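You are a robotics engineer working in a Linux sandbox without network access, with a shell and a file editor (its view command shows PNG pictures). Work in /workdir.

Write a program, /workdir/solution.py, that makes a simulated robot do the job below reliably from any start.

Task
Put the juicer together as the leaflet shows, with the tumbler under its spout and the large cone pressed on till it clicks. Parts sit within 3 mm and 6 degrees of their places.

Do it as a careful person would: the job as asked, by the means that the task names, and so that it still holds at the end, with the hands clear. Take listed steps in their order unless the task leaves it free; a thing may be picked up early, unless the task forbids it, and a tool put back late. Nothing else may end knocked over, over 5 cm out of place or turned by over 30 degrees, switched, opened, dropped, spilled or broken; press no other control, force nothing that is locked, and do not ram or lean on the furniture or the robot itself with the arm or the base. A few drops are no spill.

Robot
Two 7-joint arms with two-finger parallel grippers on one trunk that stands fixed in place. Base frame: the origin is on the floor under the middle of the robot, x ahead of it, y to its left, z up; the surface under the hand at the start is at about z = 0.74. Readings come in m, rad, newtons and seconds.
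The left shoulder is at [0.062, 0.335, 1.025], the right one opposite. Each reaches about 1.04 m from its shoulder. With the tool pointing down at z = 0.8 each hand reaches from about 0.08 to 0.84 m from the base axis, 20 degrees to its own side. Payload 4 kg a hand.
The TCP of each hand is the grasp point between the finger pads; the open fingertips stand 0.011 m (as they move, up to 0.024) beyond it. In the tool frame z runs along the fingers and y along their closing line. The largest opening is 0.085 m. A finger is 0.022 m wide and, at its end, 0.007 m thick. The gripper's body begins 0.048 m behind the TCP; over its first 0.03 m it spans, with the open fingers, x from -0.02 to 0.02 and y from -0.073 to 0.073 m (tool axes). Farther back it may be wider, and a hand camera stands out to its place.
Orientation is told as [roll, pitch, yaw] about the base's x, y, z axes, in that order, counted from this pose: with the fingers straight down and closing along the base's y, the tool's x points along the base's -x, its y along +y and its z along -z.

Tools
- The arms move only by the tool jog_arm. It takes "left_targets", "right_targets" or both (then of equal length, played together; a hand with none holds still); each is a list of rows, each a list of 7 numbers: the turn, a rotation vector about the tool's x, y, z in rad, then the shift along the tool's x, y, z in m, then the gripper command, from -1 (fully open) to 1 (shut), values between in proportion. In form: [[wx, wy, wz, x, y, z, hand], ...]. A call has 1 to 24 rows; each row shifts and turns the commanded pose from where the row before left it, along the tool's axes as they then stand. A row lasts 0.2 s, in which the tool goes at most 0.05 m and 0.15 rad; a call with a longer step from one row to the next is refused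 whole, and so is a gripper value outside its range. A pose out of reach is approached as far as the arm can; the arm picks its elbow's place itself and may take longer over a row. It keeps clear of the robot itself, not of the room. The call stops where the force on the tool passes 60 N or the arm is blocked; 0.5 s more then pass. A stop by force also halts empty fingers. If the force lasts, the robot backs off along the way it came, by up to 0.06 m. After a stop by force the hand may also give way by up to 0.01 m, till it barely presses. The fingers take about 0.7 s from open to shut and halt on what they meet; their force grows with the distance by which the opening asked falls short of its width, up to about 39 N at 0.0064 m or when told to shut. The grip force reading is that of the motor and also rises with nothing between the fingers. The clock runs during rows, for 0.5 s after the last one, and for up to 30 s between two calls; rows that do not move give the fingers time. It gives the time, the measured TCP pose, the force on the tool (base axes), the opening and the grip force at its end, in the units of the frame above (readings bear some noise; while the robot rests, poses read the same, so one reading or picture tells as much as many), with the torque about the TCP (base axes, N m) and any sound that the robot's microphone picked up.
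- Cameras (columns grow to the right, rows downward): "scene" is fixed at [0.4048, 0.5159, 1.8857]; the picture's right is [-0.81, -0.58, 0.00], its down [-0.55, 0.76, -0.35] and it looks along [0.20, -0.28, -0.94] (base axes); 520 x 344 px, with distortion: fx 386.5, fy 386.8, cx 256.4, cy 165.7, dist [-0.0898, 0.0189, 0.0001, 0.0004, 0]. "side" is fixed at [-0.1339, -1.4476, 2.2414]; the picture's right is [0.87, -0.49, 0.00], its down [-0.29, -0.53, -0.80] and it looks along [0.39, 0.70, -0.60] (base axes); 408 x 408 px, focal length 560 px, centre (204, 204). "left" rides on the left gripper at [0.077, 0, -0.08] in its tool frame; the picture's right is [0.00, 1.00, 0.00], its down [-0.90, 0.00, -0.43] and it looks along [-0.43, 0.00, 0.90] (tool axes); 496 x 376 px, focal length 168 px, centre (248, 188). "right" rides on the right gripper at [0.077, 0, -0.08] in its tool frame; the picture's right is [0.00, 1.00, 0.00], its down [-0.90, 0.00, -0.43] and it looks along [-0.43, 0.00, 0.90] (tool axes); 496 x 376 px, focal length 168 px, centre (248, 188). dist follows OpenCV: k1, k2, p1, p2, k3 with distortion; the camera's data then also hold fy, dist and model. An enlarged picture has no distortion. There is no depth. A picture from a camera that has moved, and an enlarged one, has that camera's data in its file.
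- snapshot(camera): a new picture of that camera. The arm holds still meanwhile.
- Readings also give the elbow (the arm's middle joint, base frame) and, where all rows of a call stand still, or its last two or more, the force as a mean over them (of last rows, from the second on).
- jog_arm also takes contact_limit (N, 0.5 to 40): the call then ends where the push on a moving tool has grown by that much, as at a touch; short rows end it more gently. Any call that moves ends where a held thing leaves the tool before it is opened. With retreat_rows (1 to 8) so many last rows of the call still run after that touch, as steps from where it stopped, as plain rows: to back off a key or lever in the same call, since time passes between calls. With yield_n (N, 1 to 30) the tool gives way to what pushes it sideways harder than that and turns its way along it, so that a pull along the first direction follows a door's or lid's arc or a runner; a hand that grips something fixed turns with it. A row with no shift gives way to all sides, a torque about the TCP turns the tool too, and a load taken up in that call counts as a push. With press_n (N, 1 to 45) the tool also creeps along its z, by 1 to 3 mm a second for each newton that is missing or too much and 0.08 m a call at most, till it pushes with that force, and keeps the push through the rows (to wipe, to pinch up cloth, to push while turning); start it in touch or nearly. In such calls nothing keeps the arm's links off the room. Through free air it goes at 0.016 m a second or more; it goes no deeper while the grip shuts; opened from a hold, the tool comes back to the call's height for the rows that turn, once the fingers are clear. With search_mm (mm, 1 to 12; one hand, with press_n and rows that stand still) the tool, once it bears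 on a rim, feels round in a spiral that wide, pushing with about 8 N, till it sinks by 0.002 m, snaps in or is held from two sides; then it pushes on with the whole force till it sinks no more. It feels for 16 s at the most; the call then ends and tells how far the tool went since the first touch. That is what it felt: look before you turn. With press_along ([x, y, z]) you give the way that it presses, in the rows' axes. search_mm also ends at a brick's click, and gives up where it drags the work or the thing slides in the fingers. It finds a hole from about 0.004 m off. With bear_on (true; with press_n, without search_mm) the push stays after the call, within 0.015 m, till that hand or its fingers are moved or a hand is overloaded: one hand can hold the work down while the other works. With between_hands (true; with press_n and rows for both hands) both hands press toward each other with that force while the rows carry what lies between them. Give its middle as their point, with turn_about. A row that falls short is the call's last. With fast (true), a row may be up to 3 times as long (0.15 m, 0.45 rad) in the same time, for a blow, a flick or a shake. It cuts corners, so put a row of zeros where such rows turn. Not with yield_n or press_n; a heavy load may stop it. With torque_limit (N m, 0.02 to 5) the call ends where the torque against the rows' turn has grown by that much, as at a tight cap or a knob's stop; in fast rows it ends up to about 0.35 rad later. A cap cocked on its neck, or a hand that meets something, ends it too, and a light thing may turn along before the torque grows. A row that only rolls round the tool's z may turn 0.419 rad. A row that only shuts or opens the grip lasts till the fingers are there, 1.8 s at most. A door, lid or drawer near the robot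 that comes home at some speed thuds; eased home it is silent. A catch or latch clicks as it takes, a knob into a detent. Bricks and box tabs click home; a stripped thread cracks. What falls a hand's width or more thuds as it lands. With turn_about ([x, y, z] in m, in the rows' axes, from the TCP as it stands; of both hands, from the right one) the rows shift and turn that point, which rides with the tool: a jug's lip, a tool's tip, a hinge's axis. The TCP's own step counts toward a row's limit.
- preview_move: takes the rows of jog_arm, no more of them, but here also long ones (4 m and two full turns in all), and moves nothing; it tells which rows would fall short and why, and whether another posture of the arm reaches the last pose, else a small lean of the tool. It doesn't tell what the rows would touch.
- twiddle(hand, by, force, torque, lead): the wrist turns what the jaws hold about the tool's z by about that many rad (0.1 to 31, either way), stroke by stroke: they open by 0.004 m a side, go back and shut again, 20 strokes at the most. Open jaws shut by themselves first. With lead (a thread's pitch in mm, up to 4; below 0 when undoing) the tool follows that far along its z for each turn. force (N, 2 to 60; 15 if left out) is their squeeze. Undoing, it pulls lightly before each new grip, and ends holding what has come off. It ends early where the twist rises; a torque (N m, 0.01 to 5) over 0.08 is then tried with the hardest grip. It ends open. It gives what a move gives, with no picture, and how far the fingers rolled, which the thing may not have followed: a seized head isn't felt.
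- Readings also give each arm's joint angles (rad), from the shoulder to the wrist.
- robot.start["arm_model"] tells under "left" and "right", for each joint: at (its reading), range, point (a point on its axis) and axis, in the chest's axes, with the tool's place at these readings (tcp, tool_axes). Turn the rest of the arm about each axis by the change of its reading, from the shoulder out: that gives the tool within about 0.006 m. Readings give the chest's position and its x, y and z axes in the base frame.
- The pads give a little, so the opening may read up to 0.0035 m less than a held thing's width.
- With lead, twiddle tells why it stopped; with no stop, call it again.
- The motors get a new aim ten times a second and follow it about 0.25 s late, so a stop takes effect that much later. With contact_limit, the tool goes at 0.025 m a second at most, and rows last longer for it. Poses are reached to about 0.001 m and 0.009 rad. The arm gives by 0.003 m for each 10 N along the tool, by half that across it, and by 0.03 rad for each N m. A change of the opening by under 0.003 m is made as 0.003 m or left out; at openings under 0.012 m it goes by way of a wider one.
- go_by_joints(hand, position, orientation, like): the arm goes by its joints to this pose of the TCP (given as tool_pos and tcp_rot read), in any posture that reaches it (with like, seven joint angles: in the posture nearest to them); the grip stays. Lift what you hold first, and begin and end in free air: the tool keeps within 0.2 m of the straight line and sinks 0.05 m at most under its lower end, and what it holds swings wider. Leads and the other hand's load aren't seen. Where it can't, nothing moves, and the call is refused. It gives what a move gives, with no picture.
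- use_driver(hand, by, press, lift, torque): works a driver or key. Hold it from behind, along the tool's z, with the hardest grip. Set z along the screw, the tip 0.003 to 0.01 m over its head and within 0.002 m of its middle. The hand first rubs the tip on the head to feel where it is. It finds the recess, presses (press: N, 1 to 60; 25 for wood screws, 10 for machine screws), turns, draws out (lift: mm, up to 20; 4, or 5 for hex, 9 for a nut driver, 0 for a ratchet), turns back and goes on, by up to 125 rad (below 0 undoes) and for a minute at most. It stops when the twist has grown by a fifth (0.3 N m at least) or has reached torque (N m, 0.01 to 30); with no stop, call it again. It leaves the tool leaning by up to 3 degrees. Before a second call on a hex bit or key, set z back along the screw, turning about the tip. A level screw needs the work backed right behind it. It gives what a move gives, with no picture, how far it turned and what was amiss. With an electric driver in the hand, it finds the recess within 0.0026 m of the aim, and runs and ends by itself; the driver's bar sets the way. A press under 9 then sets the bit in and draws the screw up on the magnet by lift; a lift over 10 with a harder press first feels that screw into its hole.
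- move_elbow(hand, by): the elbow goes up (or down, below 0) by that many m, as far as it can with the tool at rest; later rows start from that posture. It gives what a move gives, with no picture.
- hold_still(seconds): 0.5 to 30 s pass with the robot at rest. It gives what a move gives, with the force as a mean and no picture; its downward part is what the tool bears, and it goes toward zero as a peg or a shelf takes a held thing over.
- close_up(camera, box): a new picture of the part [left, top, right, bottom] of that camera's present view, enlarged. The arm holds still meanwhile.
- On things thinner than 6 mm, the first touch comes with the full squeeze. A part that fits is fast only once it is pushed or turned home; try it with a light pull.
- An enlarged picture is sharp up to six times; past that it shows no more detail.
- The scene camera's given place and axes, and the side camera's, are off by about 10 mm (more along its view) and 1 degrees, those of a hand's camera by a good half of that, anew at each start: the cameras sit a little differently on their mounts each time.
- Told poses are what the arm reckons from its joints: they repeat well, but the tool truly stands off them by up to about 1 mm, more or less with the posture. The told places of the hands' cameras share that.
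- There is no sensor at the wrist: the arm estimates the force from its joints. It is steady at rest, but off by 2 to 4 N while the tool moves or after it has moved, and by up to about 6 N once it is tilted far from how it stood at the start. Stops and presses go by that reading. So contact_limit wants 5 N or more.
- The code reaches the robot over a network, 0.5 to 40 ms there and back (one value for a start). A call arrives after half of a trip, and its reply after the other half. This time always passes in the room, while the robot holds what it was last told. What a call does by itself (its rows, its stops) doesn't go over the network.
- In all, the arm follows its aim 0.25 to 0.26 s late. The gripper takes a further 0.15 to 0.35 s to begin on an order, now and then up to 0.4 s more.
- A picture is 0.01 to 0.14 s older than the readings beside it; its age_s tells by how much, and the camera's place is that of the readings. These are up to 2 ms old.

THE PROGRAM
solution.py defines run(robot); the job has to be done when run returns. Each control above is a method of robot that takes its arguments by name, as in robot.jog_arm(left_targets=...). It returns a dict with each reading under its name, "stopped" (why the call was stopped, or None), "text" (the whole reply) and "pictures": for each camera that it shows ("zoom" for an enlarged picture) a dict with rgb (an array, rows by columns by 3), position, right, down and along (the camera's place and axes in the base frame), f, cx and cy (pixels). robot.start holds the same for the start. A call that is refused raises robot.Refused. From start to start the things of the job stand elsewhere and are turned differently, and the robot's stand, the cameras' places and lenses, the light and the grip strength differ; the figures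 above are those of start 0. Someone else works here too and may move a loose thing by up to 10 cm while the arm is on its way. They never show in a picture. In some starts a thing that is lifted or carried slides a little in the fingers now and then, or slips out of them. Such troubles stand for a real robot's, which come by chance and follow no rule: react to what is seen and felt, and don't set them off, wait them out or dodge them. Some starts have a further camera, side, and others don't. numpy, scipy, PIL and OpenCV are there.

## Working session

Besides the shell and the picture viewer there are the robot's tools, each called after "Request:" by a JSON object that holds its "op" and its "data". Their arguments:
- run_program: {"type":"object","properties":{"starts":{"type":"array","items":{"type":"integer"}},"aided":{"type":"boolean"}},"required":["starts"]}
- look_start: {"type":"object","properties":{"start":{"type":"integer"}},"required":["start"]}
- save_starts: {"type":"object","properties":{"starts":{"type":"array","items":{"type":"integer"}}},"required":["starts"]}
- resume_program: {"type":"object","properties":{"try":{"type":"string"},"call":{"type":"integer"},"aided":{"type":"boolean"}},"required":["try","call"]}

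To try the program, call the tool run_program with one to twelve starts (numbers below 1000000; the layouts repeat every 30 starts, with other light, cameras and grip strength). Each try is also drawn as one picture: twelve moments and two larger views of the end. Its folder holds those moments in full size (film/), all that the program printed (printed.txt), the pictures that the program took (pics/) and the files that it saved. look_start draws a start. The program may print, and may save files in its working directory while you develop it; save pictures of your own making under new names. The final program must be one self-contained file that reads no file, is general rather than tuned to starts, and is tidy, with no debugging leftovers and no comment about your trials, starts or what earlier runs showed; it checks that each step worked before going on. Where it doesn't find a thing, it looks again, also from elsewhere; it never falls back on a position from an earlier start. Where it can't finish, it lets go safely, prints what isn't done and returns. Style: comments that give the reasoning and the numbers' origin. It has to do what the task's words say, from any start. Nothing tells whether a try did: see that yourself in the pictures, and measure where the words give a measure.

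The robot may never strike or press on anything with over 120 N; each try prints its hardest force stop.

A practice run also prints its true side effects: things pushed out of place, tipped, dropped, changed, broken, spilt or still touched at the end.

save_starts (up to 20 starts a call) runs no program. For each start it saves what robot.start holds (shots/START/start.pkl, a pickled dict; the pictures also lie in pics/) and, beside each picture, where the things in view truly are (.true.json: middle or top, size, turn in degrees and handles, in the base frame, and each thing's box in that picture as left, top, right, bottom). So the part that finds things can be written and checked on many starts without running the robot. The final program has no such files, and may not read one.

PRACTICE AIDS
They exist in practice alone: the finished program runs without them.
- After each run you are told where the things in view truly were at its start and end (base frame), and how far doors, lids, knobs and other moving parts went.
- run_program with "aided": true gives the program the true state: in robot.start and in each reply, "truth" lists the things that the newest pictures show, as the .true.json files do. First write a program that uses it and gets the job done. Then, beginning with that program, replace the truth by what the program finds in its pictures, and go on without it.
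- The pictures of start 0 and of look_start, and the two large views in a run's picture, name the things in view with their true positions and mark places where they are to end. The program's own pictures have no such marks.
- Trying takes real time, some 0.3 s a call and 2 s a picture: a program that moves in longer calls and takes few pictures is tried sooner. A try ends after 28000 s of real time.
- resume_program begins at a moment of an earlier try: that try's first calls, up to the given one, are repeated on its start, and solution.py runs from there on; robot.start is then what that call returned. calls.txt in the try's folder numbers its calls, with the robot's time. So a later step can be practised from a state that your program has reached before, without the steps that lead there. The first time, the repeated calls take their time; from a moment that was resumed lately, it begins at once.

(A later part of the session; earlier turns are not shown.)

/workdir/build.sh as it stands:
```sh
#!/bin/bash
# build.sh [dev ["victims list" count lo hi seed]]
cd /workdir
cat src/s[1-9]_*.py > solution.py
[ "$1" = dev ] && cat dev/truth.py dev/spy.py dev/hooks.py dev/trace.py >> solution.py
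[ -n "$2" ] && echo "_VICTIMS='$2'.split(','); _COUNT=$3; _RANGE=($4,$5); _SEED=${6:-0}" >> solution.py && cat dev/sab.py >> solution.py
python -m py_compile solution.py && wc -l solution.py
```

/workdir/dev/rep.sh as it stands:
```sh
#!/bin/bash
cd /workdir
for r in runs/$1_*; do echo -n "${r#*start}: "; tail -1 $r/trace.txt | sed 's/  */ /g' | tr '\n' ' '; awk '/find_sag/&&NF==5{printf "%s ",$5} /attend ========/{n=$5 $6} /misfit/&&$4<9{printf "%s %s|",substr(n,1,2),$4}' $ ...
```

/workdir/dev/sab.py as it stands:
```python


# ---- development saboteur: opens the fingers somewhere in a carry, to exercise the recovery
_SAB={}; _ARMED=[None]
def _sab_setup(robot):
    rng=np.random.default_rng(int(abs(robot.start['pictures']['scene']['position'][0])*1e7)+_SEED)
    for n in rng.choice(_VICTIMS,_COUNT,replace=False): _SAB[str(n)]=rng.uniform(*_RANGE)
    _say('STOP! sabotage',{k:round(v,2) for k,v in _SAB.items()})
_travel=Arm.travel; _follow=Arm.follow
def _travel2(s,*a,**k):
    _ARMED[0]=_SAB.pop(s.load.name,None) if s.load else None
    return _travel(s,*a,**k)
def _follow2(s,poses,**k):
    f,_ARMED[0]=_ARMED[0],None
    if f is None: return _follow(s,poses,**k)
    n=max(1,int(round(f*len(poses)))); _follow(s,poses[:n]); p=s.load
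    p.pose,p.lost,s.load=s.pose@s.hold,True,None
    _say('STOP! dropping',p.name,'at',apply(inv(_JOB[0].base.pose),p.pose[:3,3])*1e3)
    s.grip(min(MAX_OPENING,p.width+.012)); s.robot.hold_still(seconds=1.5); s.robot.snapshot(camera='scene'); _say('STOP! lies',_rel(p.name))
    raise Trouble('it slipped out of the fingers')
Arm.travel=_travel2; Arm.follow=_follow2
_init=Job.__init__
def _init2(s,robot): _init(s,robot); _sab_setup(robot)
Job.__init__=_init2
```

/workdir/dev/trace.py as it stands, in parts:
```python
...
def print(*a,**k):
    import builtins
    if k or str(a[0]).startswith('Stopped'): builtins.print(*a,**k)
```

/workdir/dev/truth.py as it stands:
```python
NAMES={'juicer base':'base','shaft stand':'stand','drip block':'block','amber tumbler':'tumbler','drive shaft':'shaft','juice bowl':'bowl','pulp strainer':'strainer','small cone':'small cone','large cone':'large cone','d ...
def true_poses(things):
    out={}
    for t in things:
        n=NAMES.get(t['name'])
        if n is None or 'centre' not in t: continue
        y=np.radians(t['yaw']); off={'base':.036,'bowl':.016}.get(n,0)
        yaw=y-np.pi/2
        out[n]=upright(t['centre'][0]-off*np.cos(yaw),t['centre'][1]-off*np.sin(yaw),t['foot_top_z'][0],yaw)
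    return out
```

Request:
{"op": "run_program", "data": {"starts": [20,21,22,23,24,25,26,27,28,29]}}

```text
start 20: the program ran to its end; ended at 647 s after 403 calls; force stops 0; side effects: none; picture: runs/032_start20/film.png
truly, at the start (base frame, m): juicer base middle [0.542, -0.02, 0.8], turned -28.0 degrees; drip block middle [0.576, 0.184, 0.748], turned -71.0 degrees; amber tumbler middle [0.606, -0.437, 0.774], turned -30.0 degrees; drive shaft middle [0.51, -0.218, 0.777], turned -89.0 degrees; juice bowl middle [0.754, 0.213, 0.764], turned -117.0 degrees; pulp strainer middle [0.822, -0.204, 0.76], turned -89.0 degrees; small cone middle [0.858, 0.47, 0.764], turned 67.0 degrees; dust cover middle [0.63, 0.443, 0.78], turned 148.0 degrees; large cone middle [0.694, -0.175, 0.771], turned -86.0 degrees; shaft stand middle [0.51, -0.218, 0.749], turned -89.0 degrees
truly, at the end (base frame, m): juicer base middle [0.542, -0.02, 0.8], turned -28.0 degrees; drip block middle [0.507, -0.086, 0.762], turned 152.0 degrees; amber tumbler middle [0.506, -0.086, 0.804], turned 2.0 degrees; drive shaft middle [0.559, 0.011, 0.878], turned -88.0 degrees; juice bowl middle [0.551, -0.002, 0.869], turned -28.0 degrees; pulp strainer middle [0.56, 0.012, 0.89], turned -72.0 degrees; small cone middle [0.559, 0.011, 0.9], turned 32.0 degrees; dust cover middle [0.559, 0.011, 0.936], turned 105.0 degrees; large cone middle [0.559, 0.011, 0.907], turned -59.0 degrees; shaft stand middle [0.51, -0.218, 0.749], turned -89.0 degrees

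start 21: the program ran to its end; ended at 528 s after 353 calls; force stops 0; side effects: none; picture: runs/032_start21/film.png
truly, at the start (base frame, m): juicer base middle [0.61, 0.097, 0.8], turned -85.0 degrees; drip block middle [0.444, 0.376, 0.748], turned -174.0 degrees; amber tumbler middle [0.393, -0.237, 0.774], turned -90.0 degrees; drive shaft middle [0.41, -0.079, 0.777], turned -125.0 degrees; juice bowl middle [0.676, 0.288, 0.764], turned -116.0 degrees; pulp strainer middle [0.759, -0.066, 0.76], turned 2.0 degrees; small cone middle [0.4, 0.189, 0.764], turned -158.0 degrees; dust cover middle [0.714, 0.534, 0.78], turned -117.0 degrees; large cone middle [0.646, -0.117, 0.771], turned 5.0 degrees; shaft stand middle [0.41, -0.079, 0.749], turned -125.0 degrees
truly, at the end (base frame, m): juicer base middle [0.61, 0.097, 0.8], turned -85.0 degrees; drip block middle [0.537, 0.09, 0.762], turned 95.0 degrees; amber tumbler middle [0.538, 0.09, 0.804], turned -58.0 degrees; drive shaft middle [0.646, 0.1, 0.878], turned -84.0 degrees; juice bowl middle [0.631, 0.098, 0.869], turned -85.0 degrees; pulp strainer middle [0.647, 0.098, 0.89], turned 22.0 degrees; small cone middle [0.646, 0.1, 0.9], turned 156.0 degrees; dust cover middle [0.647, 0.099, 0.936], turned -159.0 degrees; large cone middle [0.646, 0.1, 0.907], turned 18.0 degrees

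start 22: the program ran to its end; ended at 721 s after 474 calls; force stops 0; side effects: none; picture: runs/032_start22/film.png
truly, at the start (base frame, m): juicer base middle [0.71, 0.021, 0.8], turned -108.0 degrees; drip block middle [0.517, 0.205, 0.748], turned -140.0 degrees; amber tumbler middle [0.502, -0.002, 0.774], turned 17.0 degrees; drive shaft middle [0.564, -0.213, 0.777], turned -119.0 degrees; juice bowl middle [0.708, 0.253, 0.764], turned 103.0 degrees; pulp strainer middle [0.746, -0.221, 0.76], turned -4.0 degrees; small cone middle [0.481, 0.334, 0.764], turned 118.0 degrees; dust cover middle [0.64, 0.45, 0.78], turned 64.0 degrees; large cone middle [0.638, -0.358, 0.771], turned -2.0 degrees; shaft stand middle [0.564, -0.213, 0.749], turned -119.0 degrees
truly, at the end (base frame, m): juicer base middle [0.652, -0.045, 0.8], turned -116.0 degrees; drip block middle [0.585, -0.012, 0.762], turned -116.0 degrees; amber tumbler middle [0.585, -0.013, 0.804], turned 20.0 degrees; drive shaft middle [0.684, -0.06, 0.878], turned -116.0 degrees; juice bowl middle [0.67, -0.054, 0.869], turned -114.0 degrees; pulp strainer middle [0.683, -0.06, 0.89], turned 15.0 degrees; small cone middle [0.684, -0.06, 0.9], turned -177.0 degrees; dust cover middle [0.683, -0.059, 0.936], turned -21.0 degrees; large cone middle [0.684, -0.06, 0.907], turned 80.0 degrees; shaft stand middle [0.562, -0.214, 0.749], turned -117.0 degrees
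large cone: it slipped out of the fingers; looking again

start 23: the program ran to its end; ended at 685 s after 415 calls; force stops 0; side effects: none; picture: runs/032_start23/film.png
truly, at the start (base frame, m): juicer base middle [0.675, 0.104, 0.8], turned -96.0 degrees; drip block middle [0.517, 0.285, 0.748], turned -25.0 degrees; amber tumbler middle [0.639, -0.172, 0.774], turned 148.0 degrees; drive shaft middle [0.589, -0.05, 0.777], turned -78.0 degrees; juice bowl middle [0.706, 0.31, 0.764], turned -86.0 degrees; pulp strainer middle [0.827, -0.123, 0.76], turned 90.0 degrees; small cone middle [0.421, 0.35, 0.764], turned 124.0 degrees; dust cover middle [0.675, 0.528, 0.78], turned 177.0 degrees; large cone middle [0.74, -0.274, 0.771], turned 119.0 degrees; shaft stand middle [0.589, -0.05, 0.749], turned -78.0 degrees
truly, at the end (base frame, m): juicer base middle [0.675, 0.104, 0.8], turned -96.0 degrees; drip block middle [0.602, 0.112, 0.762], turned 84.0 degrees; amber tumbler middle [0.601, 0.113, 0.804], turned 173.0 degrees; drive shaft middle [0.711, 0.1, 0.878], turned -35.0 degrees; juice bowl middle [0.695, 0.101, 0.869], turned -96.0 degrees; pulp strainer middle [0.711, 0.1, 0.89], turned 99.0 degrees; small cone middle [0.711, 0.1, 0.9], turned -155.0 degrees; dust cover middle [0.711, 0.1, 0.936], turned 140.0 degrees; large cone middle [0.711, 0.1, 0.907], turned 112.0 degrees
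block: it is not between the fingers; looking again

start 24: the program ran to its end; ended at 529 s after 361 calls; force stops 0; side effects: none; picture: runs/032_start24/film.png
truly, at the start (base frame, m): juicer base middle [0.698, 0.051, 0.8], turned -92.0 degrees; drip block middle [0.496, 0.259, 0.748], turned -61.0 degrees; amber tumbler middle [0.444, -0.151, 0.774], turned -178.0 degrees; drive shaft middle [0.565, -0.236, 0.777], turned -93.0 degrees; juice bowl middle [0.686, 0.26, 0.764], turned -113.0 degrees; pulp strainer middle [0.767, -0.162, 0.76], turned 48.0 degrees; small cone middle [0.504, 0.115, 0.764], turned -175.0 degrees; dust cover middle [0.72, 0.504, 0.78], turned 98.0 degrees; large cone middle [0.517, -0.024, 0.771], turned -62.0 degrees; shaft stand middle [0.565, -0.236, 0.749], turned -93.0 degrees
truly, at the end (base frame, m): juicer base middle [0.698, 0.051, 0.8], turned -92.0 degrees; drip block middle [0.625, 0.053, 0.762], turned -92.0 degrees; amber tumbler middle [0.623, 0.053, 0.804], turned -150.0 degrees; drive shaft middle [0.734, 0.05, 0.878], turned -32.0 degrees; juice bowl middle [0.717, 0.05, 0.869], turned -92.0 degrees; pulp strainer middle [0.733, 0.049, 0.89], turned 64.0 degrees; small cone middle [0.734, 0.05, 0.9], turned -92.0 degrees; dust cover middle [0.733, 0.048, 0.936], turned 85.0 degrees; large cone middle [0.734, 0.05, 0.907], turned -91.0 degrees; shaft stand middle [0.565, -0.236, 0.749], turned -93.0 degrees

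start 25: the program ran to its end; ended at 530 s after 356 calls; force stops 0; side effects: none; picture: runs/032_start25/film.png
truly, at the start (base frame, m): juicer base middle [0.697, -0.121, 0.8], turned -94.0 degrees; drip block middle [0.542, 0.034, 0.748], turned -95.0 degrees; amber tumbler middle [0.6, -0.3, 0.774], turned -97.0 degrees; drive shaft middle [0.484, -0.295, 0.777], turned -89.0 degrees; juice bowl middle [0.743, 0.101, 0.764], turned -99.0 degrees; pulp strainer middle [0.795, -0.353, 0.76], turned 145.0 degrees; small cone middle [0.597, 0.134, 0.764], turned 150.0 degrees; dust cover middle [0.58, 0.352, 0.78], turned 17.0 degrees; large cone middle [0.407, -0.18, 0.771], turned 141.0 degrees; shaft stand middle [0.484, -0.295, 0.749], turned -89.0 degrees
truly, at the end (base frame, m): juicer base middle [0.697, -0.121, 0.8], turned -94.0 degrees; drip block middle [0.624, -0.117, 0.762], turned -93.0 degrees; amber tumbler middle [0.624, -0.116, 0.804], turned -85.0 degrees; drive shaft middle [0.733, -0.123, 0.878], turned -33.0 degrees; juice bowl middle [0.718, -0.123, 0.869], turned -92.0 degrees; pulp strainer middle [0.734, -0.123, 0.89], turned 156.0 degrees; small cone middle [0.734, -0.123, 0.9], turned 87.0 degrees; dust cover middle [0.734, -0.123, 0.936], turned -16.0 degrees; large cone middle [0.734, -0.123, 0.907], turned -137.0 degrees; shaft stand middle [0.484, -0.295, 0.749], turned -89.0 degrees

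start 26: the program ran to its end; ended at 665 s after 464 calls; force stops 0; side effects: none; picture: runs/032_start26/film.png
truly, at the start (base frame, m): juicer base middle [0.686, 0.177, 0.8], turned -103.0 degrees; drip block middle [0.527, 0.389, 0.748], turned -151.0 degrees; amber tumbler middle [0.493, 0.103, 0.774], turned -150.0 degrees; drive shaft middle [0.638, -0.028, 0.777], turned -76.0 degrees; juice bowl middle [0.704, 0.438, 0.764], turned -113.0 degrees; pulp strainer middle [0.949, 0.058, 0.76], turned 90.0 degrees; small cone middle [0.479, 0.544, 0.764], turned -97.0 degrees; dust cover middle [0.627, 0.622, 0.78], turned 12.0 degrees; large cone middle [0.767, -0.013, 0.771], turned -4.0 degrees
truly, at the end (base frame, m): juicer base middle [0.686, 0.177, 0.8], turned -103.0 degrees; drip block middle [0.613, 0.193, 0.762], turned -103.0 degrees; amber tumbler middle [0.614, 0.194, 0.804], turned -133.0 degrees; drive shaft middle [0.721, 0.169, 0.878], turned -43.0 degrees; juice bowl middle [0.705, 0.172, 0.869], turned -102.0 degrees; pulp strainer middle [0.72, 0.168, 0.89], turned 2.0 degrees; small cone middle [0.721, 0.169, 0.9], turned 136.0 degrees; dust cover middle [0.72, 0.168, 0.936], turned -29.0 degrees; large cone middle [0.721, 0.169, 0.907], turned 2.0 degrees
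strainer: it does not go down; looking again

start 27: the program ran to its end; ended at 596 s after 386 calls; force stops 0; side effects: none; picture: runs/032_start27/film.png
truly, at the start (base frame, m): juicer base middle [0.599, 0.015, 0.8], turned -90.0 degrees; drip block middle [0.403, -0.063, 0.748], turned 168.0 degrees; amber tumbler middle [0.419, -0.149, 0.774], turned 86.0 degrees; drive shaft middle [0.536, -0.217, 0.777], turned -99.0 degrees; juice bowl middle [0.622, 0.202, 0.764], turned -110.0 degrees; pulp strainer middle [0.719, -0.205, 0.76], turned -160.0 degrees; small cone middle [0.442, 0.239, 0.764], turned -4.0 degrees; dust cover middle [0.589, 0.401, 0.78], turned -4.0 degrees; large cone middle [0.777, -0.349, 0.771], turned 130.0 degrees; shaft stand middle [0.536, -0.217, 0.749], turned -99.0 degrees
truly, at the end (base frame, m): juicer base middle [0.599, 0.015, 0.8], turned -90.0 degrees; drip block middle [0.524, 0.015, 0.762], turned -90.0 degrees; amber tumbler middle [0.524, 0.015, 0.804], turned 101.0 degrees; drive shaft middle [0.635, 0.015, 0.878], turned -91.0 degrees; juice bowl middle [0.619, 0.015, 0.869], turned -90.0 degrees; pulp strainer middle [0.635, 0.015, 0.89], turned -144.0 degrees; small cone middle [0.635, 0.015, 0.9], turned -31.0 degrees; dust cover middle [0.635, 0.015, 0.936], turned -62.0 degrees; large cone middle [0.635, 0.015, 0.907], turned 171.0 degrees; shaft stand middle [0.536, -0.217, 0.749], turned -99.0 degrees

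start 28: the program ran to its end; ended at 639 s after 419 calls; force stops 0; side effects: none; picture: runs/032_start28/film.png
truly, at the start (base frame, m): juicer base middle [0.641, 0.012, 0.8], turned -77.0 degrees; drip block middle [0.858, 0.012, 0.748], turned 58.0 degrees; amber tumbler middle [0.484, 0.161, 0.774], turned -130.0 degrees; drive shaft middle [0.462, -0.128, 0.777], turned -125.0 degrees; juice bowl middle [0.689, 0.26, 0.764], turned -12.0 degrees; pulp strainer middle [0.657, -0.232, 0.76], turned 102.0 degrees; small cone middle [0.395, 0.225, 0.764], turned -30.0 degrees; dust cover middle [0.694, 0.478, 0.78], turned 3.0 degrees; large cone middle [0.725, -0.385, 0.771], turned 6.0 degrees; shaft stand middle [0.462, -0.128, 0.749], turned -125.0 degrees
truly, at the end (base frame, m): juicer base middle [0.641, 0.012, 0.8], turned -77.0 degrees; drip block middle [0.569, -0.003, 0.762], turned 102.0 degrees; amber tumbler middle [0.569, -0.004, 0.804], turned -147.0 degrees; drive shaft middle [0.676, 0.02, 0.878], turned -77.0 degrees; juice bowl middle [0.661, 0.017, 0.869], turned -77.0 degrees; pulp strainer middle [0.675, 0.02, 0.89], turned 114.0 degrees; small cone middle [0.677, 0.02, 0.9], turned -18.0 degrees; dust cover middle [0.676, 0.019, 0.936], turned -45.0 degrees; large cone middle [0.677, 0.02, 0.907], turned 42.0 degrees
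bowl: it slipped out of the fingers; looking again

start 29: the program ran to its end; ended at 639 s after 414 calls; force stops 0; side effects: none; picture: runs/032_start29/film.png
truly, at the start (base frame, m): juicer base middle [0.633, 0.08, 0.8], turned -94.0 degrees; drip block middle [0.384, 0.113, 0.748], turned -165.0 degrees; amber tumbler middle [0.529, -0.103, 0.774], turned -148.0 degrees; drive shaft middle [0.433, -0.125, 0.777], turned -73.0 degrees; juice bowl middle [0.676, 0.291, 0.764], turned -111.0 degrees; pulp strainer middle [0.745, -0.135, 0.76], turned 1.0 degrees; small cone middle [0.517, 0.263, 0.764], turned -150.0 degrees; dust cover middle [0.663, 0.516, 0.78], turned 140.0 degrees; large cone middle [0.702, -0.268, 0.771], turned -127.0 degrees; shaft stand middle [0.433, -0.125, 0.749], turned -73.0 degrees
truly, at the end (base frame, m): juicer base middle [0.633, 0.08, 0.8], turned -94.0 degrees; drip block middle [0.559, 0.085, 0.762], turned -95.0 degrees; amber tumbler middle [0.559, 0.085, 0.804], turned -138.0 degrees; drive shaft middle [0.669, 0.077, 0.878], turned -35.0 degrees; juice bowl middle [0.653, 0.078, 0.869], turned -94.0 degrees; pulp strainer middle [0.669, 0.077, 0.89], turned 11.0 degrees; small cone middle [0.669, 0.077, 0.9], turned 85.0 degrees; dust cover middle [0.668, 0.077, 0.936], turned 103.0 degrees; large cone middle [0.669, 0.077, 0.907], turned -64.0 degrees
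small cone: it slipped out of the fingers; looking again
```

```bash
cd /workdir && cat > dev/meas.py <<'EOF'
import numpy as np
# base x y turn | block x y turn | tumbler | shaft x y turn | bowl x y turn | strainer | small x y turn | cover | large
D={20:"542 -20 -28 507 -86 152 506 -86 559 11 -88 551 -2 -28 560 12 559 11 32 559 11 559 11",
21:"610 97 -85 537 90 95 538 90 646 100 -84 631 98 -85 647 98 646 100 156 647 99 646 100",
22:"652 -45 -116 585 -12 -116 585 -13 684 -60 -116 670 -54 -114 683 -60 684 -60 -177 683 -59 684 -60",
23:"675 104 -96 602 112 84 601 113 711 100 -35 695 101 -96 711 100 711 100 -155 711 100 711 100",
24:"698 51 -92 625 53 -92 623 53 734 50 -32 717 50 -92 733 49 734 50 -92 733 48 734 50",
25:"697 -121 -94 624 -117 -93 624 -116 733 -123 -33 718 -123 -92 734 -123 734 -123 87 734 -123 734 -123",
26:"686 177 -103 613 193 -103 614 194 721 169 -43 705 172 -102 720 168 721 169 136 720 168 721 169",
27:"599 15 -90 524 15 -90 524 15 635 15 -91 619 15 -90 635 15 635 15 -31 635 15 635 15",
28:"641 12 -77 569 -3 102 569 -4 676 20 -77 661 17 -77 675 20 677 20 -18 676 19 677 20",
29:"633 80 -94 559 85 -95 559 85 669 77 -35 653 78 -94 669 77 669 77 85 668 77 669 77"}
w=lambda a,p:(a+p/2)%p-p/2
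for s,t in D.items():
    v=np.array(t.split(),float); a=np.radians(v[2]-90); n=np.array([np.cos(a),np.sin(a)]); ax=v[:2]-36*n
    d=[np.linalg.norm(v[i:i+2]-ax-o*n) for i,o in((3,110),(6,110),(8,0),(11,16),(14,0),(16,0),(21,0),(19,0))]
    print(s,np.round(d,1),'turn',w(v[5]-v[2],180),w(v[10]-v[2],60),w(v[13]-v[2],360),w(v[18]-v[2],60))
EOF
python dev/meas.py; grep -c snap runs/032_*/calls.txt; head -5 runs/032_start26/calls.txt | cut -c1-250; grep -n "search_mm" runs/032_start26/calls.txt | cut -c1-200; ls runs/032_start26/pics | wc -l
```

```text
20 [0.7 1.4 0.8 0.5 1.1 0.8 0.8 0.8] turn 0.0 0.0 0.0 0.0
21 [0.9 1.8 0.2 1.3 2.4 0.2 0.2 1.6] turn 0.0 1.0 0.0 1.0
22 [0.7 0.7 0.9 0.2 1.6 0.9 0.9 2.2] turn 0.0 0.0 2.0 -1.0
23 [0.7 1.3 0.3 0.9 0.3 0.3 0.3 0.3] turn 0.0 1.0 0.0 1.0
24 [1.1 1.2 0.3 1.  1.2 0.3 0.3 2. ] turn 0.0 0.0 0.0 0.0
25 [1.4 0.8 0.5 1.2 1.2 1.2 1.2 1.2] turn 1.0 1.0 2.0 1.0
26 [1.1 0.4 0.1 0.7 1.4 0.1 0.1 1.4] turn 0.0 0.0 1.0 -1.0
27 [1. 1. 0. 0. 0. 0. 0. 0.] turn 0.0 -1.0 0.0 -1.0
28 [1.6 0.7 0.1 0.7 1.1 0.9 0.9 1.1] turn -1.0 0.0 0.0 -1.0
29 [0.2 0.2 0.5 0.6 0.5 0.5 0.5 1. ] turn -1.0 -1.0 0.0 -1.0
runs/032_start20/calls.txt:0
runs/032_start21/calls.txt:0
runs/032_start22/calls.txt:0
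runs/032_start23/calls.txt:0
runs/032_start24/calls.txt:0
runs/032_start25/calls.txt:0
runs/032_start26/calls.txt:0
runs/032_start27/calls.txt:0
runs/032_start28/calls.txt:0
runs/032_start29/calls.txt:0
1 7.7 s go_by_joints
2 15.3 s go_by_joints
3 18.4 s jog_arm
4 18.4 s close_up
5 20.3 s jog_arm
312
```

View /workdir/runs/032_start26/film.png

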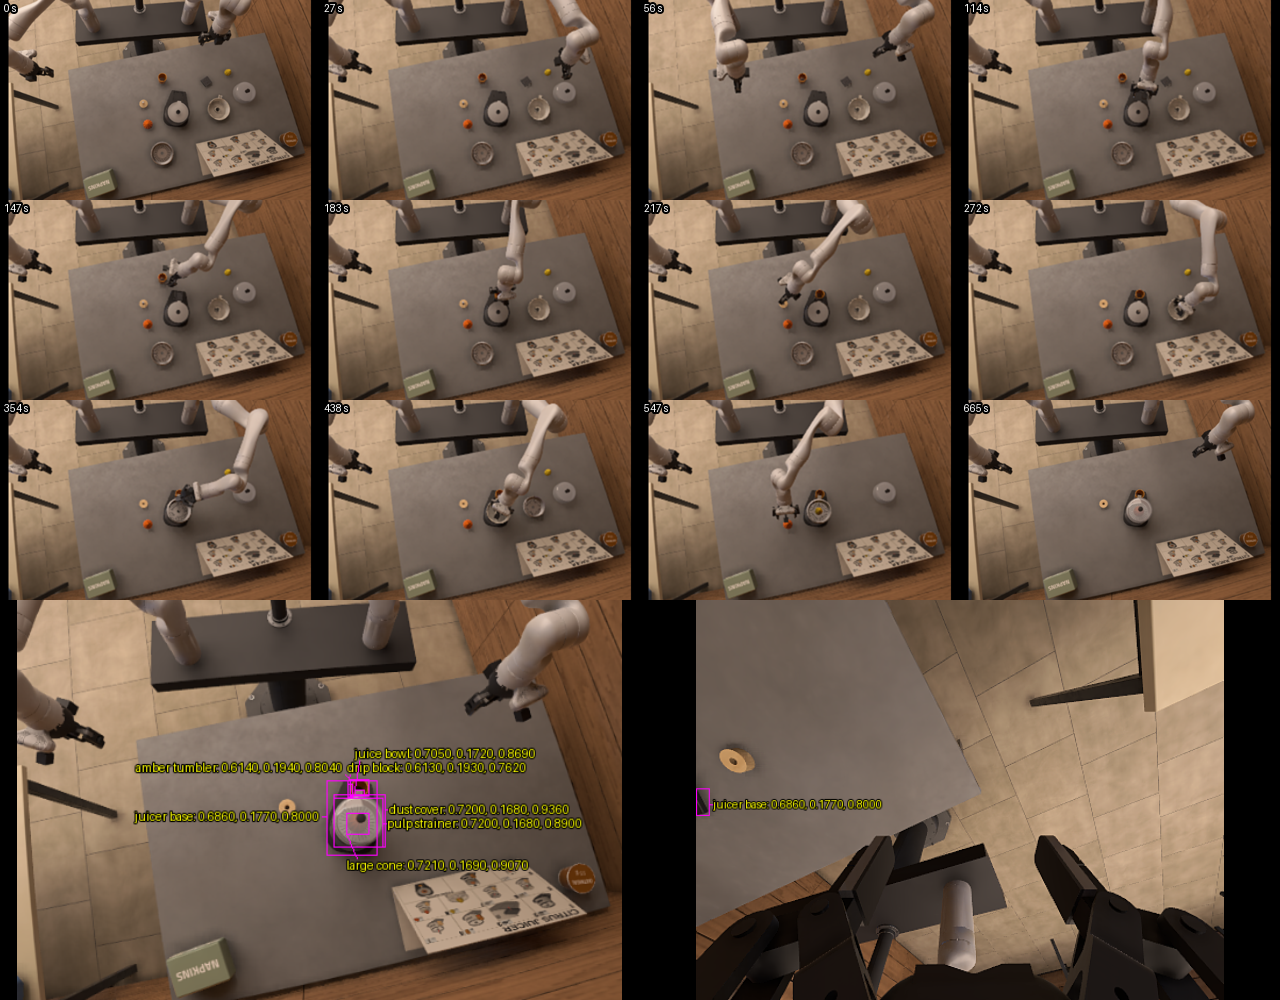

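```bash
cd /workdir && ./build.sh dev
```

```text
1856 solution.py
```

Request:
{"op": "run_program", "data": {"starts": [23,26,50,51,52,53,54,55,56,57,58,59], "aided": true}}

```text
start 23: the program ran to its end; ended at 613 s after 393 calls; force stops 0; side effects: none; picture: runs/033_start23/film.png
truly, at the start (base frame, m): juicer base middle [0.675, 0.104, 0.8], turned -96.0 degrees; drip block middle [0.517, 0.285, 0.748], turned -25.0 degrees; amber tumbler middle [0.639, -0.172, 0.774], turned 148.0 degrees; drive shaft middle [0.589, -0.05, 0.777], turned -78.0 degrees; juice bowl middle [0.706, 0.31, 0.764], turned -86.0 degrees; pulp strainer middle [0.827, -0.123, 0.76], turned 90.0 degrees; small cone middle [0.421, 0.35, 0.764], turned 124.0 degrees; dust cover middle [0.675, 0.528, 0.78], turned 177.0 degrees; large cone middle [0.74, -0.274, 0.771], turned 119.0 degrees; shaft stand middle [0.589, -0.05, 0.749], turned -78.0 degrees
truly, at the end (base frame, m): juicer base middle [0.675, 0.104, 0.8], turned -96.0 degrees; drip block middle [0.601, 0.112, 0.762], turned -96.0 degrees; amber tumbler middle [0.602, 0.112, 0.804], turned 172.0 degrees; drive shaft middle [0.711, 0.1, 0.878], turned -35.0 degrees; juice bowl middle [0.694, 0.102, 0.869], turned -96.0 degrees; pulp strainer middle [0.71, 0.101, 0.89], turned 99.0 degrees; small cone middle [0.711, 0.101, 0.9], turned -154.0 degrees; dust cover middle [0.711, 0.102, 0.936], turned 141.0 degrees; large cone middle [0.711, 0.101, 0.907], turned 114.0 degrees

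start 26: the program ran to its end; ended at 665 s after 431 calls; force stops 0; side effects: none; picture: runs/033_start26/film.png
truly, at the start (base frame, m): juicer base middle [0.686, 0.177, 0.8], turned -103.0 degrees; drip block middle [0.527, 0.389, 0.748], turned -151.0 degrees; amber tumbler middle [0.493, 0.103, 0.774], turned -150.0 degrees; drive shaft middle [0.638, -0.028, 0.777], turned -76.0 degrees; juice bowl middle [0.704, 0.438, 0.764], turned -113.0 degrees; pulp strainer middle [0.949, 0.058, 0.76], turned 90.0 degrees; small cone middle [0.479, 0.544, 0.764], turned -97.0 degrees; dust cover middle [0.627, 0.622, 0.78], turned 12.0 degrees; large cone middle [0.767, -0.013, 0.771], turned -4.0 degrees
truly, at the end (base frame, m): juicer base middle [0.686, 0.177, 0.8], turned -103.0 degrees; drip block middle [0.613, 0.193, 0.762], turned -103.0 degrees; amber tumbler middle [0.614, 0.194, 0.804], turned -133.0 degrees; drive shaft middle [0.721, 0.169, 0.878], turned -43.0 degrees; juice bowl middle [0.706, 0.172, 0.869], turned -103.0 degrees; pulp strainer middle [0.72, 0.168, 0.89], turned 3.0 degrees; small cone middle [0.721, 0.169, 0.9], turned 137.0 degrees; dust cover middle [0.72, 0.168, 0.936], turned -31.0 degrees; large cone middle [0.721, 0.169, 0.907], turned 1.0 degrees

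start 50: the program ran to its end; ended at 606 s after 391 calls; force stops 0; side effects: none; picture: runs/033_start50/film.png
truly, at the start (base frame, m): juicer base middle [0.542, -0.02, 0.8], turned -28.0 degrees; drip block middle [0.576, 0.184, 0.748], turned -71.0 degrees; amber tumbler middle [0.606, -0.437, 0.774], turned -30.0 degrees; drive shaft middle [0.51, -0.218, 0.777], turned -89.0 degrees; juice bowl middle [0.754, 0.213, 0.764], turned -117.0 degrees; pulp strainer middle [0.822, -0.204, 0.76], turned -89.0 degrees; small cone middle [0.858, 0.47, 0.764], turned 67.0 degrees; dust cover middle [0.63, 0.443, 0.78], turned 148.0 degrees; large cone middle [0.694, -0.175, 0.771], turned -86.0 degrees; shaft stand middle [0.51, -0.218, 0.749], turned -89.0 degrees
truly, at the end (base frame, m): juicer base middle [0.542, -0.02, 0.8], turned -28.0 degrees; drip block middle [0.507, -0.086, 0.762], turned 152.0 degrees; amber tumbler middle [0.508, -0.086, 0.804], turned 3.0 degrees; drive shaft middle [0.559, 0.012, 0.878], turned -88.0 degrees; juice bowl middle [0.551, -0.002, 0.869], turned -28.0 degrees; pulp strainer middle [0.559, 0.011, 0.89], turned -71.0 degrees; small cone middle [0.559, 0.011, 0.9], turned 32.0 degrees; dust cover middle [0.559, 0.011, 0.936], turned 105.0 degrees; large cone middle [0.559, 0.011, 0.907], turned -73.0 degrees; shaft stand middle [0.51, -0.218, 0.749], turned -89.0 degrees

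start 51: the program ran to its end; ended at 558 s after 371 calls; force stops 0; side effects: none; picture: runs/033_start51/film.png
truly, at the start (base frame, m): juicer base middle [0.61, 0.097, 0.8], turned -85.0 degrees; drip block middle [0.444, 0.376, 0.748], turned -174.0 degrees; amber tumbler middle [0.393, -0.237, 0.774], turned -90.0 degrees; drive shaft middle [0.41, -0.079, 0.777], turned -125.0 degrees; juice bowl middle [0.676, 0.288, 0.764], turned -116.0 degrees; pulp strainer middle [0.759, -0.066, 0.76], turned 2.0 degrees; small cone middle [0.4, 0.189, 0.764], turned -158.0 degrees; dust cover middle [0.714, 0.534, 0.78], turned -117.0 degrees; large cone middle [0.646, -0.117, 0.771], turned 5.0 degrees; shaft stand middle [0.41, -0.079, 0.749], turned -125.0 degrees
truly, at the end (base frame, m): juicer base middle [0.61, 0.097, 0.8], turned -85.0 degrees; drip block middle [0.537, 0.09, 0.762], turned 95.0 degrees; amber tumbler middle [0.536, 0.09, 0.804], turned -55.0 degrees; drive shaft middle [0.646, 0.1, 0.878], turned -85.0 degrees; juice bowl middle [0.631, 0.098, 0.869], turned -85.0 degrees; pulp strainer middle [0.647, 0.1, 0.89], turned 24.0 degrees; small cone middle [0.646, 0.1, 0.9], turned 155.0 degrees; dust cover middle [0.646, 0.1, 0.936], turned -157.0 degrees; large cone middle [0.646, 0.1, 0.907], turned 20.0 degrees

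start 52: the program ran to its end; ended at 636 s after 401 calls; force stops 0; side effects: none; picture: runs/033_start52/film.png
truly, at the start (base frame, m): juicer base middle [0.71, 0.021, 0.8], turned -108.0 degrees; drip block middle [0.517, 0.205, 0.748], turned -140.0 degrees; amber tumbler middle [0.502, -0.002, 0.774], turned 17.0 degrees; drive shaft middle [0.564, -0.213, 0.777], turned -119.0 degrees; juice bowl middle [0.708, 0.253, 0.764], turned 103.0 degrees; pulp strainer middle [0.746, -0.221, 0.76], turned -4.0 degrees; small cone middle [0.481, 0.334, 0.764], turned 118.0 degrees; dust cover middle [0.64, 0.45, 0.78], turned 64.0 degrees; large cone middle [0.638, -0.358, 0.771], turned -2.0 degrees; shaft stand middle [0.564, -0.213, 0.749], turned -119.0 degrees
truly, at the end (base frame, m): juicer base middle [0.71, 0.021, 0.8], turned -108.0 degrees; drip block middle [0.639, 0.043, 0.762], turned -108.0 degrees; amber tumbler middle [0.639, 0.043, 0.804], turned 29.0 degrees; drive shaft middle [0.744, 0.01, 0.878], turned -108.0 degrees; juice bowl middle [0.729, 0.014, 0.869], turned -107.0 degrees; pulp strainer middle [0.744, 0.009, 0.89], turned -6.0 degrees; small cone middle [0.744, 0.009, 0.9], turned 132.0 degrees; dust cover middle [0.743, 0.009, 0.936], turned -43.0 degrees; large cone middle [0.744, 0.009, 0.907], turned -48.0 degrees; shaft stand middle [0.564, -0.213, 0.749], turned -119.0 degrees

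start 53: the program ran to its end; ended at 615 s after 396 calls; force stops 0; side effects: none; picture: runs/033_start53/film.png
truly, at the start (base frame, m): juicer base middle [0.675, 0.104, 0.8], turned -96.0 degrees; drip block middle [0.517, 0.285, 0.748], turned -25.0 degrees; amber tumbler middle [0.639, -0.172, 0.774], turned 148.0 degrees; drive shaft middle [0.589, -0.05, 0.777], turned -78.0 degrees; juice bowl middle [0.706, 0.31, 0.764], turned -86.0 degrees; pulp strainer middle [0.827, -0.123, 0.76], turned 90.0 degrees; small cone middle [0.421, 0.35, 0.764], turned 124.0 degrees; dust cover middle [0.675, 0.528, 0.78], turned 177.0 degrees; large cone middle [0.74, -0.274, 0.771], turned 119.0 degrees; shaft stand middle [0.589, -0.05, 0.749], turned -78.0 degrees
truly, at the end (base frame, m): juicer base middle [0.675, 0.104, 0.8], turned -96.0 degrees; drip block middle [0.602, 0.112, 0.762], turned -96.0 degrees; amber tumbler middle [0.602, 0.113, 0.804], turned -157.0 degrees; drive shaft middle [0.711, 0.1, 0.878], turned -37.0 degrees; juice bowl middle [0.695, 0.103, 0.869], turned -97.0 degrees; pulp strainer middle [0.711, 0.101, 0.89], turned 99.0 degrees; small cone middle [0.712, 0.101, 0.9], turned -157.0 degrees; dust cover middle [0.712, 0.101, 0.936], turned 140.0 degrees; large cone middle [0.712, 0.101, 0.907], turned 113.0 degrees

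start 54: the program ran to its end; ended at 857 s after 584 calls; force stops 0; side effects: none; picture: runs/033_start54/film.png
truly, at the start (base frame, m): juicer base middle [0.698, 0.051, 0.8], turned -92.0 degrees; drip block middle [0.496, 0.259, 0.748], turned -61.0 degrees; amber tumbler middle [0.444, -0.151, 0.774], turned -178.0 degrees; drive shaft middle [0.565, -0.235, 0.777], turned -93.0 degrees; juice bowl middle [0.686, 0.26, 0.764], turned -113.0 degrees; pulp strainer middle [0.767, -0.161, 0.76], turned 48.0 degrees; small cone middle [0.504, 0.115, 0.764], turned -175.0 degrees; dust cover middle [0.72, 0.504, 0.78], turned 98.0 degrees; large cone middle [0.517, -0.024, 0.771], turned -62.0 degrees; shaft stand middle [0.565, -0.235, 0.749], turned -93.0 degrees
truly, at the end (base frame, m): juicer base middle [0.768, 0.019, 0.8], turned -94.0 degrees; drip block middle [0.694, 0.025, 0.762], turned -94.0 degrees; amber tumbler middle [0.694, 0.025, 0.804], turned -152.0 degrees; drive shaft middle [0.804, 0.017, 0.878], turned -94.0 degrees; juice bowl middle [0.787, 0.018, 0.869], turned -94.0 degrees; pulp strainer middle [0.803, 0.017, 0.89], turned 14.0 degrees; small cone middle [0.804, 0.016, 0.9], turned -94.0 degrees; dust cover middle [0.804, 0.016, 0.936], turned 5.0 degrees; large cone middle [0.804, 0.016, 0.907], turned -124.0 degrees; shaft stand middle [0.565, -0.235, 0.749], turned -93.0 degrees

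start 55: the program ran to its end; ended at 615 s after 441 calls; force stops 0; side effects: none; picture: runs/033_start55/film.png
truly, at the start (base frame, m): juicer base middle [0.697, -0.121, 0.8], turned -94.0 degrees; drip block middle [0.542, 0.034, 0.748], turned -95.0 degrees; amber tumbler middle [0.6, -0.3, 0.774], turned -97.0 degrees; drive shaft middle [0.484, -0.295, 0.777], turned -89.0 degrees; juice bowl middle [0.743, 0.101, 0.764], turned -99.0 degrees; pulp strainer middle [0.795, -0.353, 0.76], turned 145.0 degrees; small cone middle [0.597, 0.134, 0.764], turned 150.0 degrees; dust cover middle [0.58, 0.352, 0.78], turned 17.0 degrees; large cone middle [0.407, -0.18, 0.771], turned 141.0 degrees; shaft stand middle [0.484, -0.295, 0.749], turned -89.0 degrees
truly, at the end (base frame, m): juicer base middle [0.697, -0.121, 0.8], turned -94.0 degrees; drip block middle [0.624, -0.116, 0.762], turned -94.0 degrees; amber tumbler middle [0.624, -0.115, 0.804], turned -85.0 degrees; drive shaft middle [0.733, -0.123, 0.878], turned -33.0 degrees; juice bowl middle [0.718, -0.122, 0.869], turned -95.0 degrees; pulp strainer middle [0.732, -0.123, 0.89], turned 153.0 degrees; small cone middle [0.733, -0.123, 0.9], turned 88.0 degrees; dust cover middle [0.732, -0.123, 0.936], turned -30.0 degrees; large cone middle [0.733, -0.123, 0.907], turned -137.0 degrees; shaft stand middle [0.484, -0.294, 0.749], turned -89.0 degrees

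start 56: the program ran to its end; ended at 564 s after 374 calls; force stops 0; side effects: none; picture: runs/033_start56/film.png
truly, at the start (base frame, m): juicer base middle [0.686, 0.177, 0.8], turned -103.0 degrees; drip block middle [0.528, 0.389, 0.748], turned -151.0 degrees; amber tumbler middle [0.493, 0.103, 0.774], turned -150.0 degrees; drive shaft middle [0.638, -0.028, 0.777], turned -76.0 degrees; juice bowl middle [0.704, 0.437, 0.764], turned -113.0 degrees; pulp strainer middle [0.949, 0.057, 0.76], turned 90.0 degrees; small cone middle [0.48, 0.544, 0.764], turned -97.0 degrees; dust cover middle [0.628, 0.622, 0.78], turned 12.0 degrees; large cone middle [0.767, -0.013, 0.771], turned -4.0 degrees; shaft stand middle [0.638, -0.028, 0.749], turned -76.0 degrees
truly, at the end (base frame, m): juicer base middle [0.671, 0.244, 0.8], turned -98.0 degrees; drip block middle [0.598, 0.255, 0.762], turned -98.0 degrees; amber tumbler middle [0.598, 0.255, 0.804], turned -128.0 degrees; drive shaft middle [0.707, 0.239, 0.878], turned -39.0 degrees; juice bowl middle [0.692, 0.241, 0.869], turned -99.0 degrees; pulp strainer middle [0.707, 0.239, 0.89], turned 170.0 degrees; small cone middle [0.707, 0.239, 0.9], turned 142.0 degrees; dust cover middle [0.707, 0.239, 0.936], turned -27.0 degrees; large cone middle [0.707, 0.239, 0.907], turned 21.0 degrees

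start 57: the program ran to its end; ended at 554 s after 359 calls; force stops 0; side effects: none; picture: runs/033_start57/film.png
truly, at the start (base frame, m): juicer base middle [0.599, 0.015, 0.8], turned -90.0 degrees; drip block middle [0.403, -0.063, 0.748], turned 168.0 degrees; amber tumbler middle [0.419, -0.15, 0.774], turned 86.0 degrees; drive shaft middle [0.536, -0.217, 0.777], turned -99.0 degrees; juice bowl middle [0.622, 0.202, 0.764], turned -110.0 degrees; pulp strainer middle [0.719, -0.205, 0.76], turned -160.0 degrees; small cone middle [0.442, 0.239, 0.764], turned -4.0 degrees; dust cover middle [0.589, 0.401, 0.78], turned -4.0 degrees; large cone middle [0.777, -0.349, 0.771], turned 130.0 degrees; shaft stand middle [0.536, -0.217, 0.749], turned -99.0 degrees
truly, at the end (base frame, m): juicer base middle [0.599, 0.015, 0.8], turned -90.0 degrees; drip block middle [0.524, 0.015, 0.762], turned -89.0 degrees; amber tumbler middle [0.524, 0.015, 0.804], turned 102.0 degrees; drive shaft middle [0.635, 0.015, 0.878], turned -89.0 degrees; juice bowl middle [0.619, 0.015, 0.869], turned -91.0 degrees; pulp strainer middle [0.635, 0.014, 0.89], turned -145.0 degrees; small cone middle [0.635, 0.015, 0.9], turned -29.0 degrees; dust cover middle [0.635, 0.015, 0.936], turned -64.0 degrees; large cone middle [0.635, 0.015, 0.907], turned 166.0 degrees; shaft stand middle [0.536, -0.217, 0.749], turned -99.0 degrees

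start 58: the program ran to its end; ended at 624 s after 402 calls; force stops 0; side effects: none; picture: runs/033_start58/film.png
truly, at the start (base frame, m): juicer base middle [0.641, 0.012, 0.8], turned -77.0 degrees; drip block middle [0.858, 0.012, 0.748], turned 58.0 degrees; amber tumbler middle [0.484, 0.161, 0.774], turned -130.0 degrees; drive shaft middle [0.462, -0.128, 0.777], turned -125.0 degrees; juice bowl middle [0.689, 0.26, 0.764], turned -12.0 degrees; pulp strainer middle [0.657, -0.232, 0.76], turned 102.0 degrees; small cone middle [0.395, 0.225, 0.764], turned -30.0 degrees; dust cover middle [0.694, 0.478, 0.78], turned 3.0 degrees; large cone middle [0.725, -0.385, 0.771], turned 6.0 degrees; shaft stand middle [0.462, -0.128, 0.749], turned -125.0 degrees
truly, at the end (base frame, m): juicer base middle [0.641, 0.012, 0.8], turned -77.0 degrees; drip block middle [0.568, -0.004, 0.762], turned 103.0 degrees; amber tumbler middle [0.568, -0.005, 0.804], turned -147.0 degrees; drive shaft middle [0.676, 0.02, 0.878], turned -77.0 degrees; juice bowl middle [0.66, 0.017, 0.869], turned -77.0 degrees; pulp strainer middle [0.676, 0.02, 0.89], turned 116.0 degrees; small cone middle [0.677, 0.02, 0.9], turned -78.0 degrees; dust cover middle [0.676, 0.02, 0.936], turned -43.0 degrees; large cone middle [0.677, 0.02, 0.907], turned 42.0 degrees

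start 59: the program ran to its end; ended at 606 s after 395 calls; force stops 0; side effects: none; picture: runs/033_start59/film.png
truly, at the start (base frame, m): juicer base middle [0.633, 0.08, 0.8], turned -94.0 degrees; drip block middle [0.384, 0.113, 0.748], turned -165.0 degrees; amber tumbler middle [0.529, -0.103, 0.774], turned -148.0 degrees; drive shaft middle [0.433, -0.125, 0.777], turned -73.0 degrees; juice bowl middle [0.676, 0.291, 0.764], turned -111.0 degrees; pulp strainer middle [0.745, -0.135, 0.76], turned 1.0 degrees; small cone middle [0.517, 0.263, 0.764], turned -150.0 degrees; dust cover middle [0.663, 0.516, 0.78], turned 140.0 degrees; large cone middle [0.702, -0.268, 0.771], turned -127.0 degrees; shaft stand middle [0.433, -0.125, 0.749], turned -73.0 degrees
truly, at the end (base frame, m): juicer base middle [0.633, 0.08, 0.8], turned -94.0 degrees; drip block middle [0.558, 0.086, 0.762], turned -94.0 degrees; amber tumbler middle [0.56, 0.085, 0.804], turned -138.0 degrees; drive shaft middle [0.669, 0.077, 0.878], turned -34.0 degrees; juice bowl middle [0.653, 0.078, 0.869], turned -95.0 degrees; pulp strainer middle [0.668, 0.077, 0.89], turned 11.0 degrees; small cone middle [0.669, 0.077, 0.9], turned 86.0 degrees; dust cover middle [0.668, 0.077, 0.936], turned 105.0 degrees; large cone middle [0.669, 0.077, 0.907], turned -64.0 degrees
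```

```bash
cd /workdir && ./build.sh && cmp solution.py dev/final_032.py; dev/rep.sh 033; for r in runs/033_*; do echo -n "${r#*start}: "; awk '/attend ========/{n=$5} / lower /{printf "%s %s%s|",substr(n,1,2),$4,($NF=="searched"?"s":"")}' $r/trace.txt; echo; done
```

```text
1745 solution.py
23:  393 613.0 END OK 1.8 real 1443 cpu 114 -0.3 0.2 bl 0.43|tu 0.23|sh 0.07|bo 0.11|st 0.09|sm 0.18|la 0.16|co 0.54|tu 0.26|
 54 124.9 TROUBLE in take it is not between the fingers
26:  431 664.8 END OK 1.4 real 1637 cpu 111 0.0 -0.2 bl 0.22|tu 0.41|sh 0.01|bo 0.19|bo 1.25|bo 0.20|bo 0.14|sm 0.12|la 0.12|co 0.41|tu 0.27|
 210 342.5 TROUBLE in work_in it does not go down
50:  391 606.1 END OK 1.0 real 1464 cpu 104 0.1 -0.4 bl 0.35|tu 0.04|sh 0.04|bo 0.14|st 0.24|sm 0.19|la 0.15|co 0.08|tu 0.07|
51:  371 557.9 END OK 1.3 real 1348 cpu 103 0.3 -0.1 bl 0.23|tu 0.62|tu 0.27|sh 0.05|bo 0.11|st 0.15|sm 0.17|la 0.20|co 0.31|tu 0.04|
52:  401 636.3 END OK 1.5 real 1497 cpu 131 -0.1 0.2 bl 0.14|tu 0.16|sh 0.07|bo 0.17|st 0.14|sm 0.18|la 0.11|co 0.28|tu 0.26|
 172 258.9 TROUBLE in take it is no longer where it was
53:  396 615.1 END OK 1.4 real 1469 cpu 120 -0.3 -0.4 bl 0.17|tu 0.08|sh 0.02|bo 0.03|st 0.05|sm 0.15|la 0.22|co 0.01|tu 0.16|
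 83 157.4 TROUBLE in take it is no longer where it was
54:  584 856.8 END OK 1.0 real 2173 cpu 139 -0.2 -0.2 bl 0.10|tu 0.13|sh 0.05|bo 0.07|st 0.31|sm 0.09|la 0.22|la 0.06|la 0.04|la 0.09|la 0.13|co 1.23|co 0.18|tu 0.06|
 333 520.5 STOP stopped in row 1 (left hand): the arm was blocked; the commanded pose is now the measured one
 343 529.8 TROUBLE in click it did not click
 374 576.6 STOP stopped in row 1 (left hand): the arm was blocked; the commanded pose is now the measured one
 385 587.0 TROUBLE in click it did not click
 416 635.3 STOP stopped in row 1 (left hand): the arm was blocked; the commanded pose is now the measured one
 427 645.6 TROUBLE in click it did not click
 456 689.4 STOP stopped in row 1 (left hand): the arm was blocked; the commanded pose is now the measured one
 469 701.3 TROUBLE in click it did not click
 535 804.3 STOP stopped in row 3 (left hand): it sank and bears again, or is held from two sides; the commande
55:  441 614.9 END OK 1.2 real 1526 cpu 99 0.4 -0.3 bl 0.14|tu 0.38|sh 0.02|bo 0.11|st 0.10|sm 0.13|la 0.22|co 0.90|co 0.67|co 0.31|tu 0.30|
 346 492.2 STOP stopped in row 3 (right hand): it sank and bears again, or is held from two sides; the command
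56:  374 563.6 END OK 1.3 real 1360 cpu 109 -0.7 0.3 bl 0.12|tu 0.17|sh 0.11|bo 0.13|st 0.23|sm 0.08|la 0.22|co 0.21|tu 0.30|
 51 119.4 TROUBLE in take it is not between the fingers
57:  359 554.1 END OK 1.0 real 1375 cpu 98 -0.2 -0.3 bl 0.34|tu 0.29|sh 0.09|bo 0.20|st 0.14|sm 0.23|la 0.25|co 0.18|tu 0.37|
58:  402 624.2 END OK 1.1 real 1478 cpu 108 -0.5 0.2 bl 0.31|tu 0.45|sh 0.02|bo 0.15|st 0.08|sm 0.18|la 0.11|co 0.19|tu 0.22|
 61 150.7 TROUBLE in set_down the right arm did not arrive: it fell short
 63 152.3 TROUBLE in set_down the right arm did not arrive: it fell short
 64 153.6 TROUBLE in set_down the right arm did not arrive: it fell short
59:  395 605.6 END OK 1.4 real 1423 cpu 113 -0.1 -0.2 bl 0.29|tu 0.35|sh 0.01|bo 0.13|st 0.02|sm 0.09|la 0.10|co 0.31|tu 0.30|
23: bl -0.1|tu 0.8|sh -0.0|bo 0.1|st 0.8|sm 32.6|sm 32.4|sm -0.3|la -0.6|co 0.1|
26: bl -0.0|tu 0.4|sh 0.2|bo -0.3|st 9.8s|st 0.1|bo -0.4|bo -0.0|sm 0.0|la -0.2|co -0.1|
50: bl 0.3|tu -0.1|sh -0.1|bo 0.0|st 0.1|sm 32.7|sm 32.9|sm 32.6|sm 32.5|sm 0.1|la -0.0|co 0.1|
51: bl -0.2|tu -0.1|tu -0.1|sh 0.2|bo 0.1|st 0.1|sm 32.4|sm 0.2|la -0.4|co 0.2|
52: bl -0.0|tu 0.1|sh -0.2|bo -0.2|bo -0.6|st 0.3|sm 32.8|sm 32.6|sm -0.1|la 0.1|co 0.3|
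53: bl -0.2|tu -0.5|sh 0.1|bo 0.1|st 0.2|sm 33.2|sm 32.7|sm 0.2|la -0.8|co 0.2|
54: bl -0.2|tu 0.8|sh -0.2|bo 0.1|st 0.5|sm 32.9|sm 33.4|sm 33.1|sm 0.6|la -0.4|co 0.1s|co 0.0|
55: bl -0.4|tu 0.1|sh 2.1|bo 0.1|st -0.1|sm 32.7|sm 33.0|sm 33.1|sm 0.4|la -0.1|co -0.4s|co 0.1|co 0.5|
56: bl 0.1|tu 0.2|sh 0.1|bo 0.2|st -0.8|sm -0.2|la -0.1|co 0.1|
57: bl 0.1|tu -0.1|sh -0.0|bo -0.2|st 0.3|sm 32.6|sm 0.2|la -0.4|co 0.2|
58: bl 226.9|bl 0.1|tu 0.2|sh -0.1|bo -0.2|st 0.5|sm 32.4|sm 32.7|sm 32.8|sm 0.0|la -0.5|co 0.2|
59: bl -0.1|tu -0.1|sh -0.0|bo -0.4|st 0.1|sm 32.7|sm 32.7|sm 32.5|sm 32.6|sm 0.1|la -0.7|co 0.2|
```

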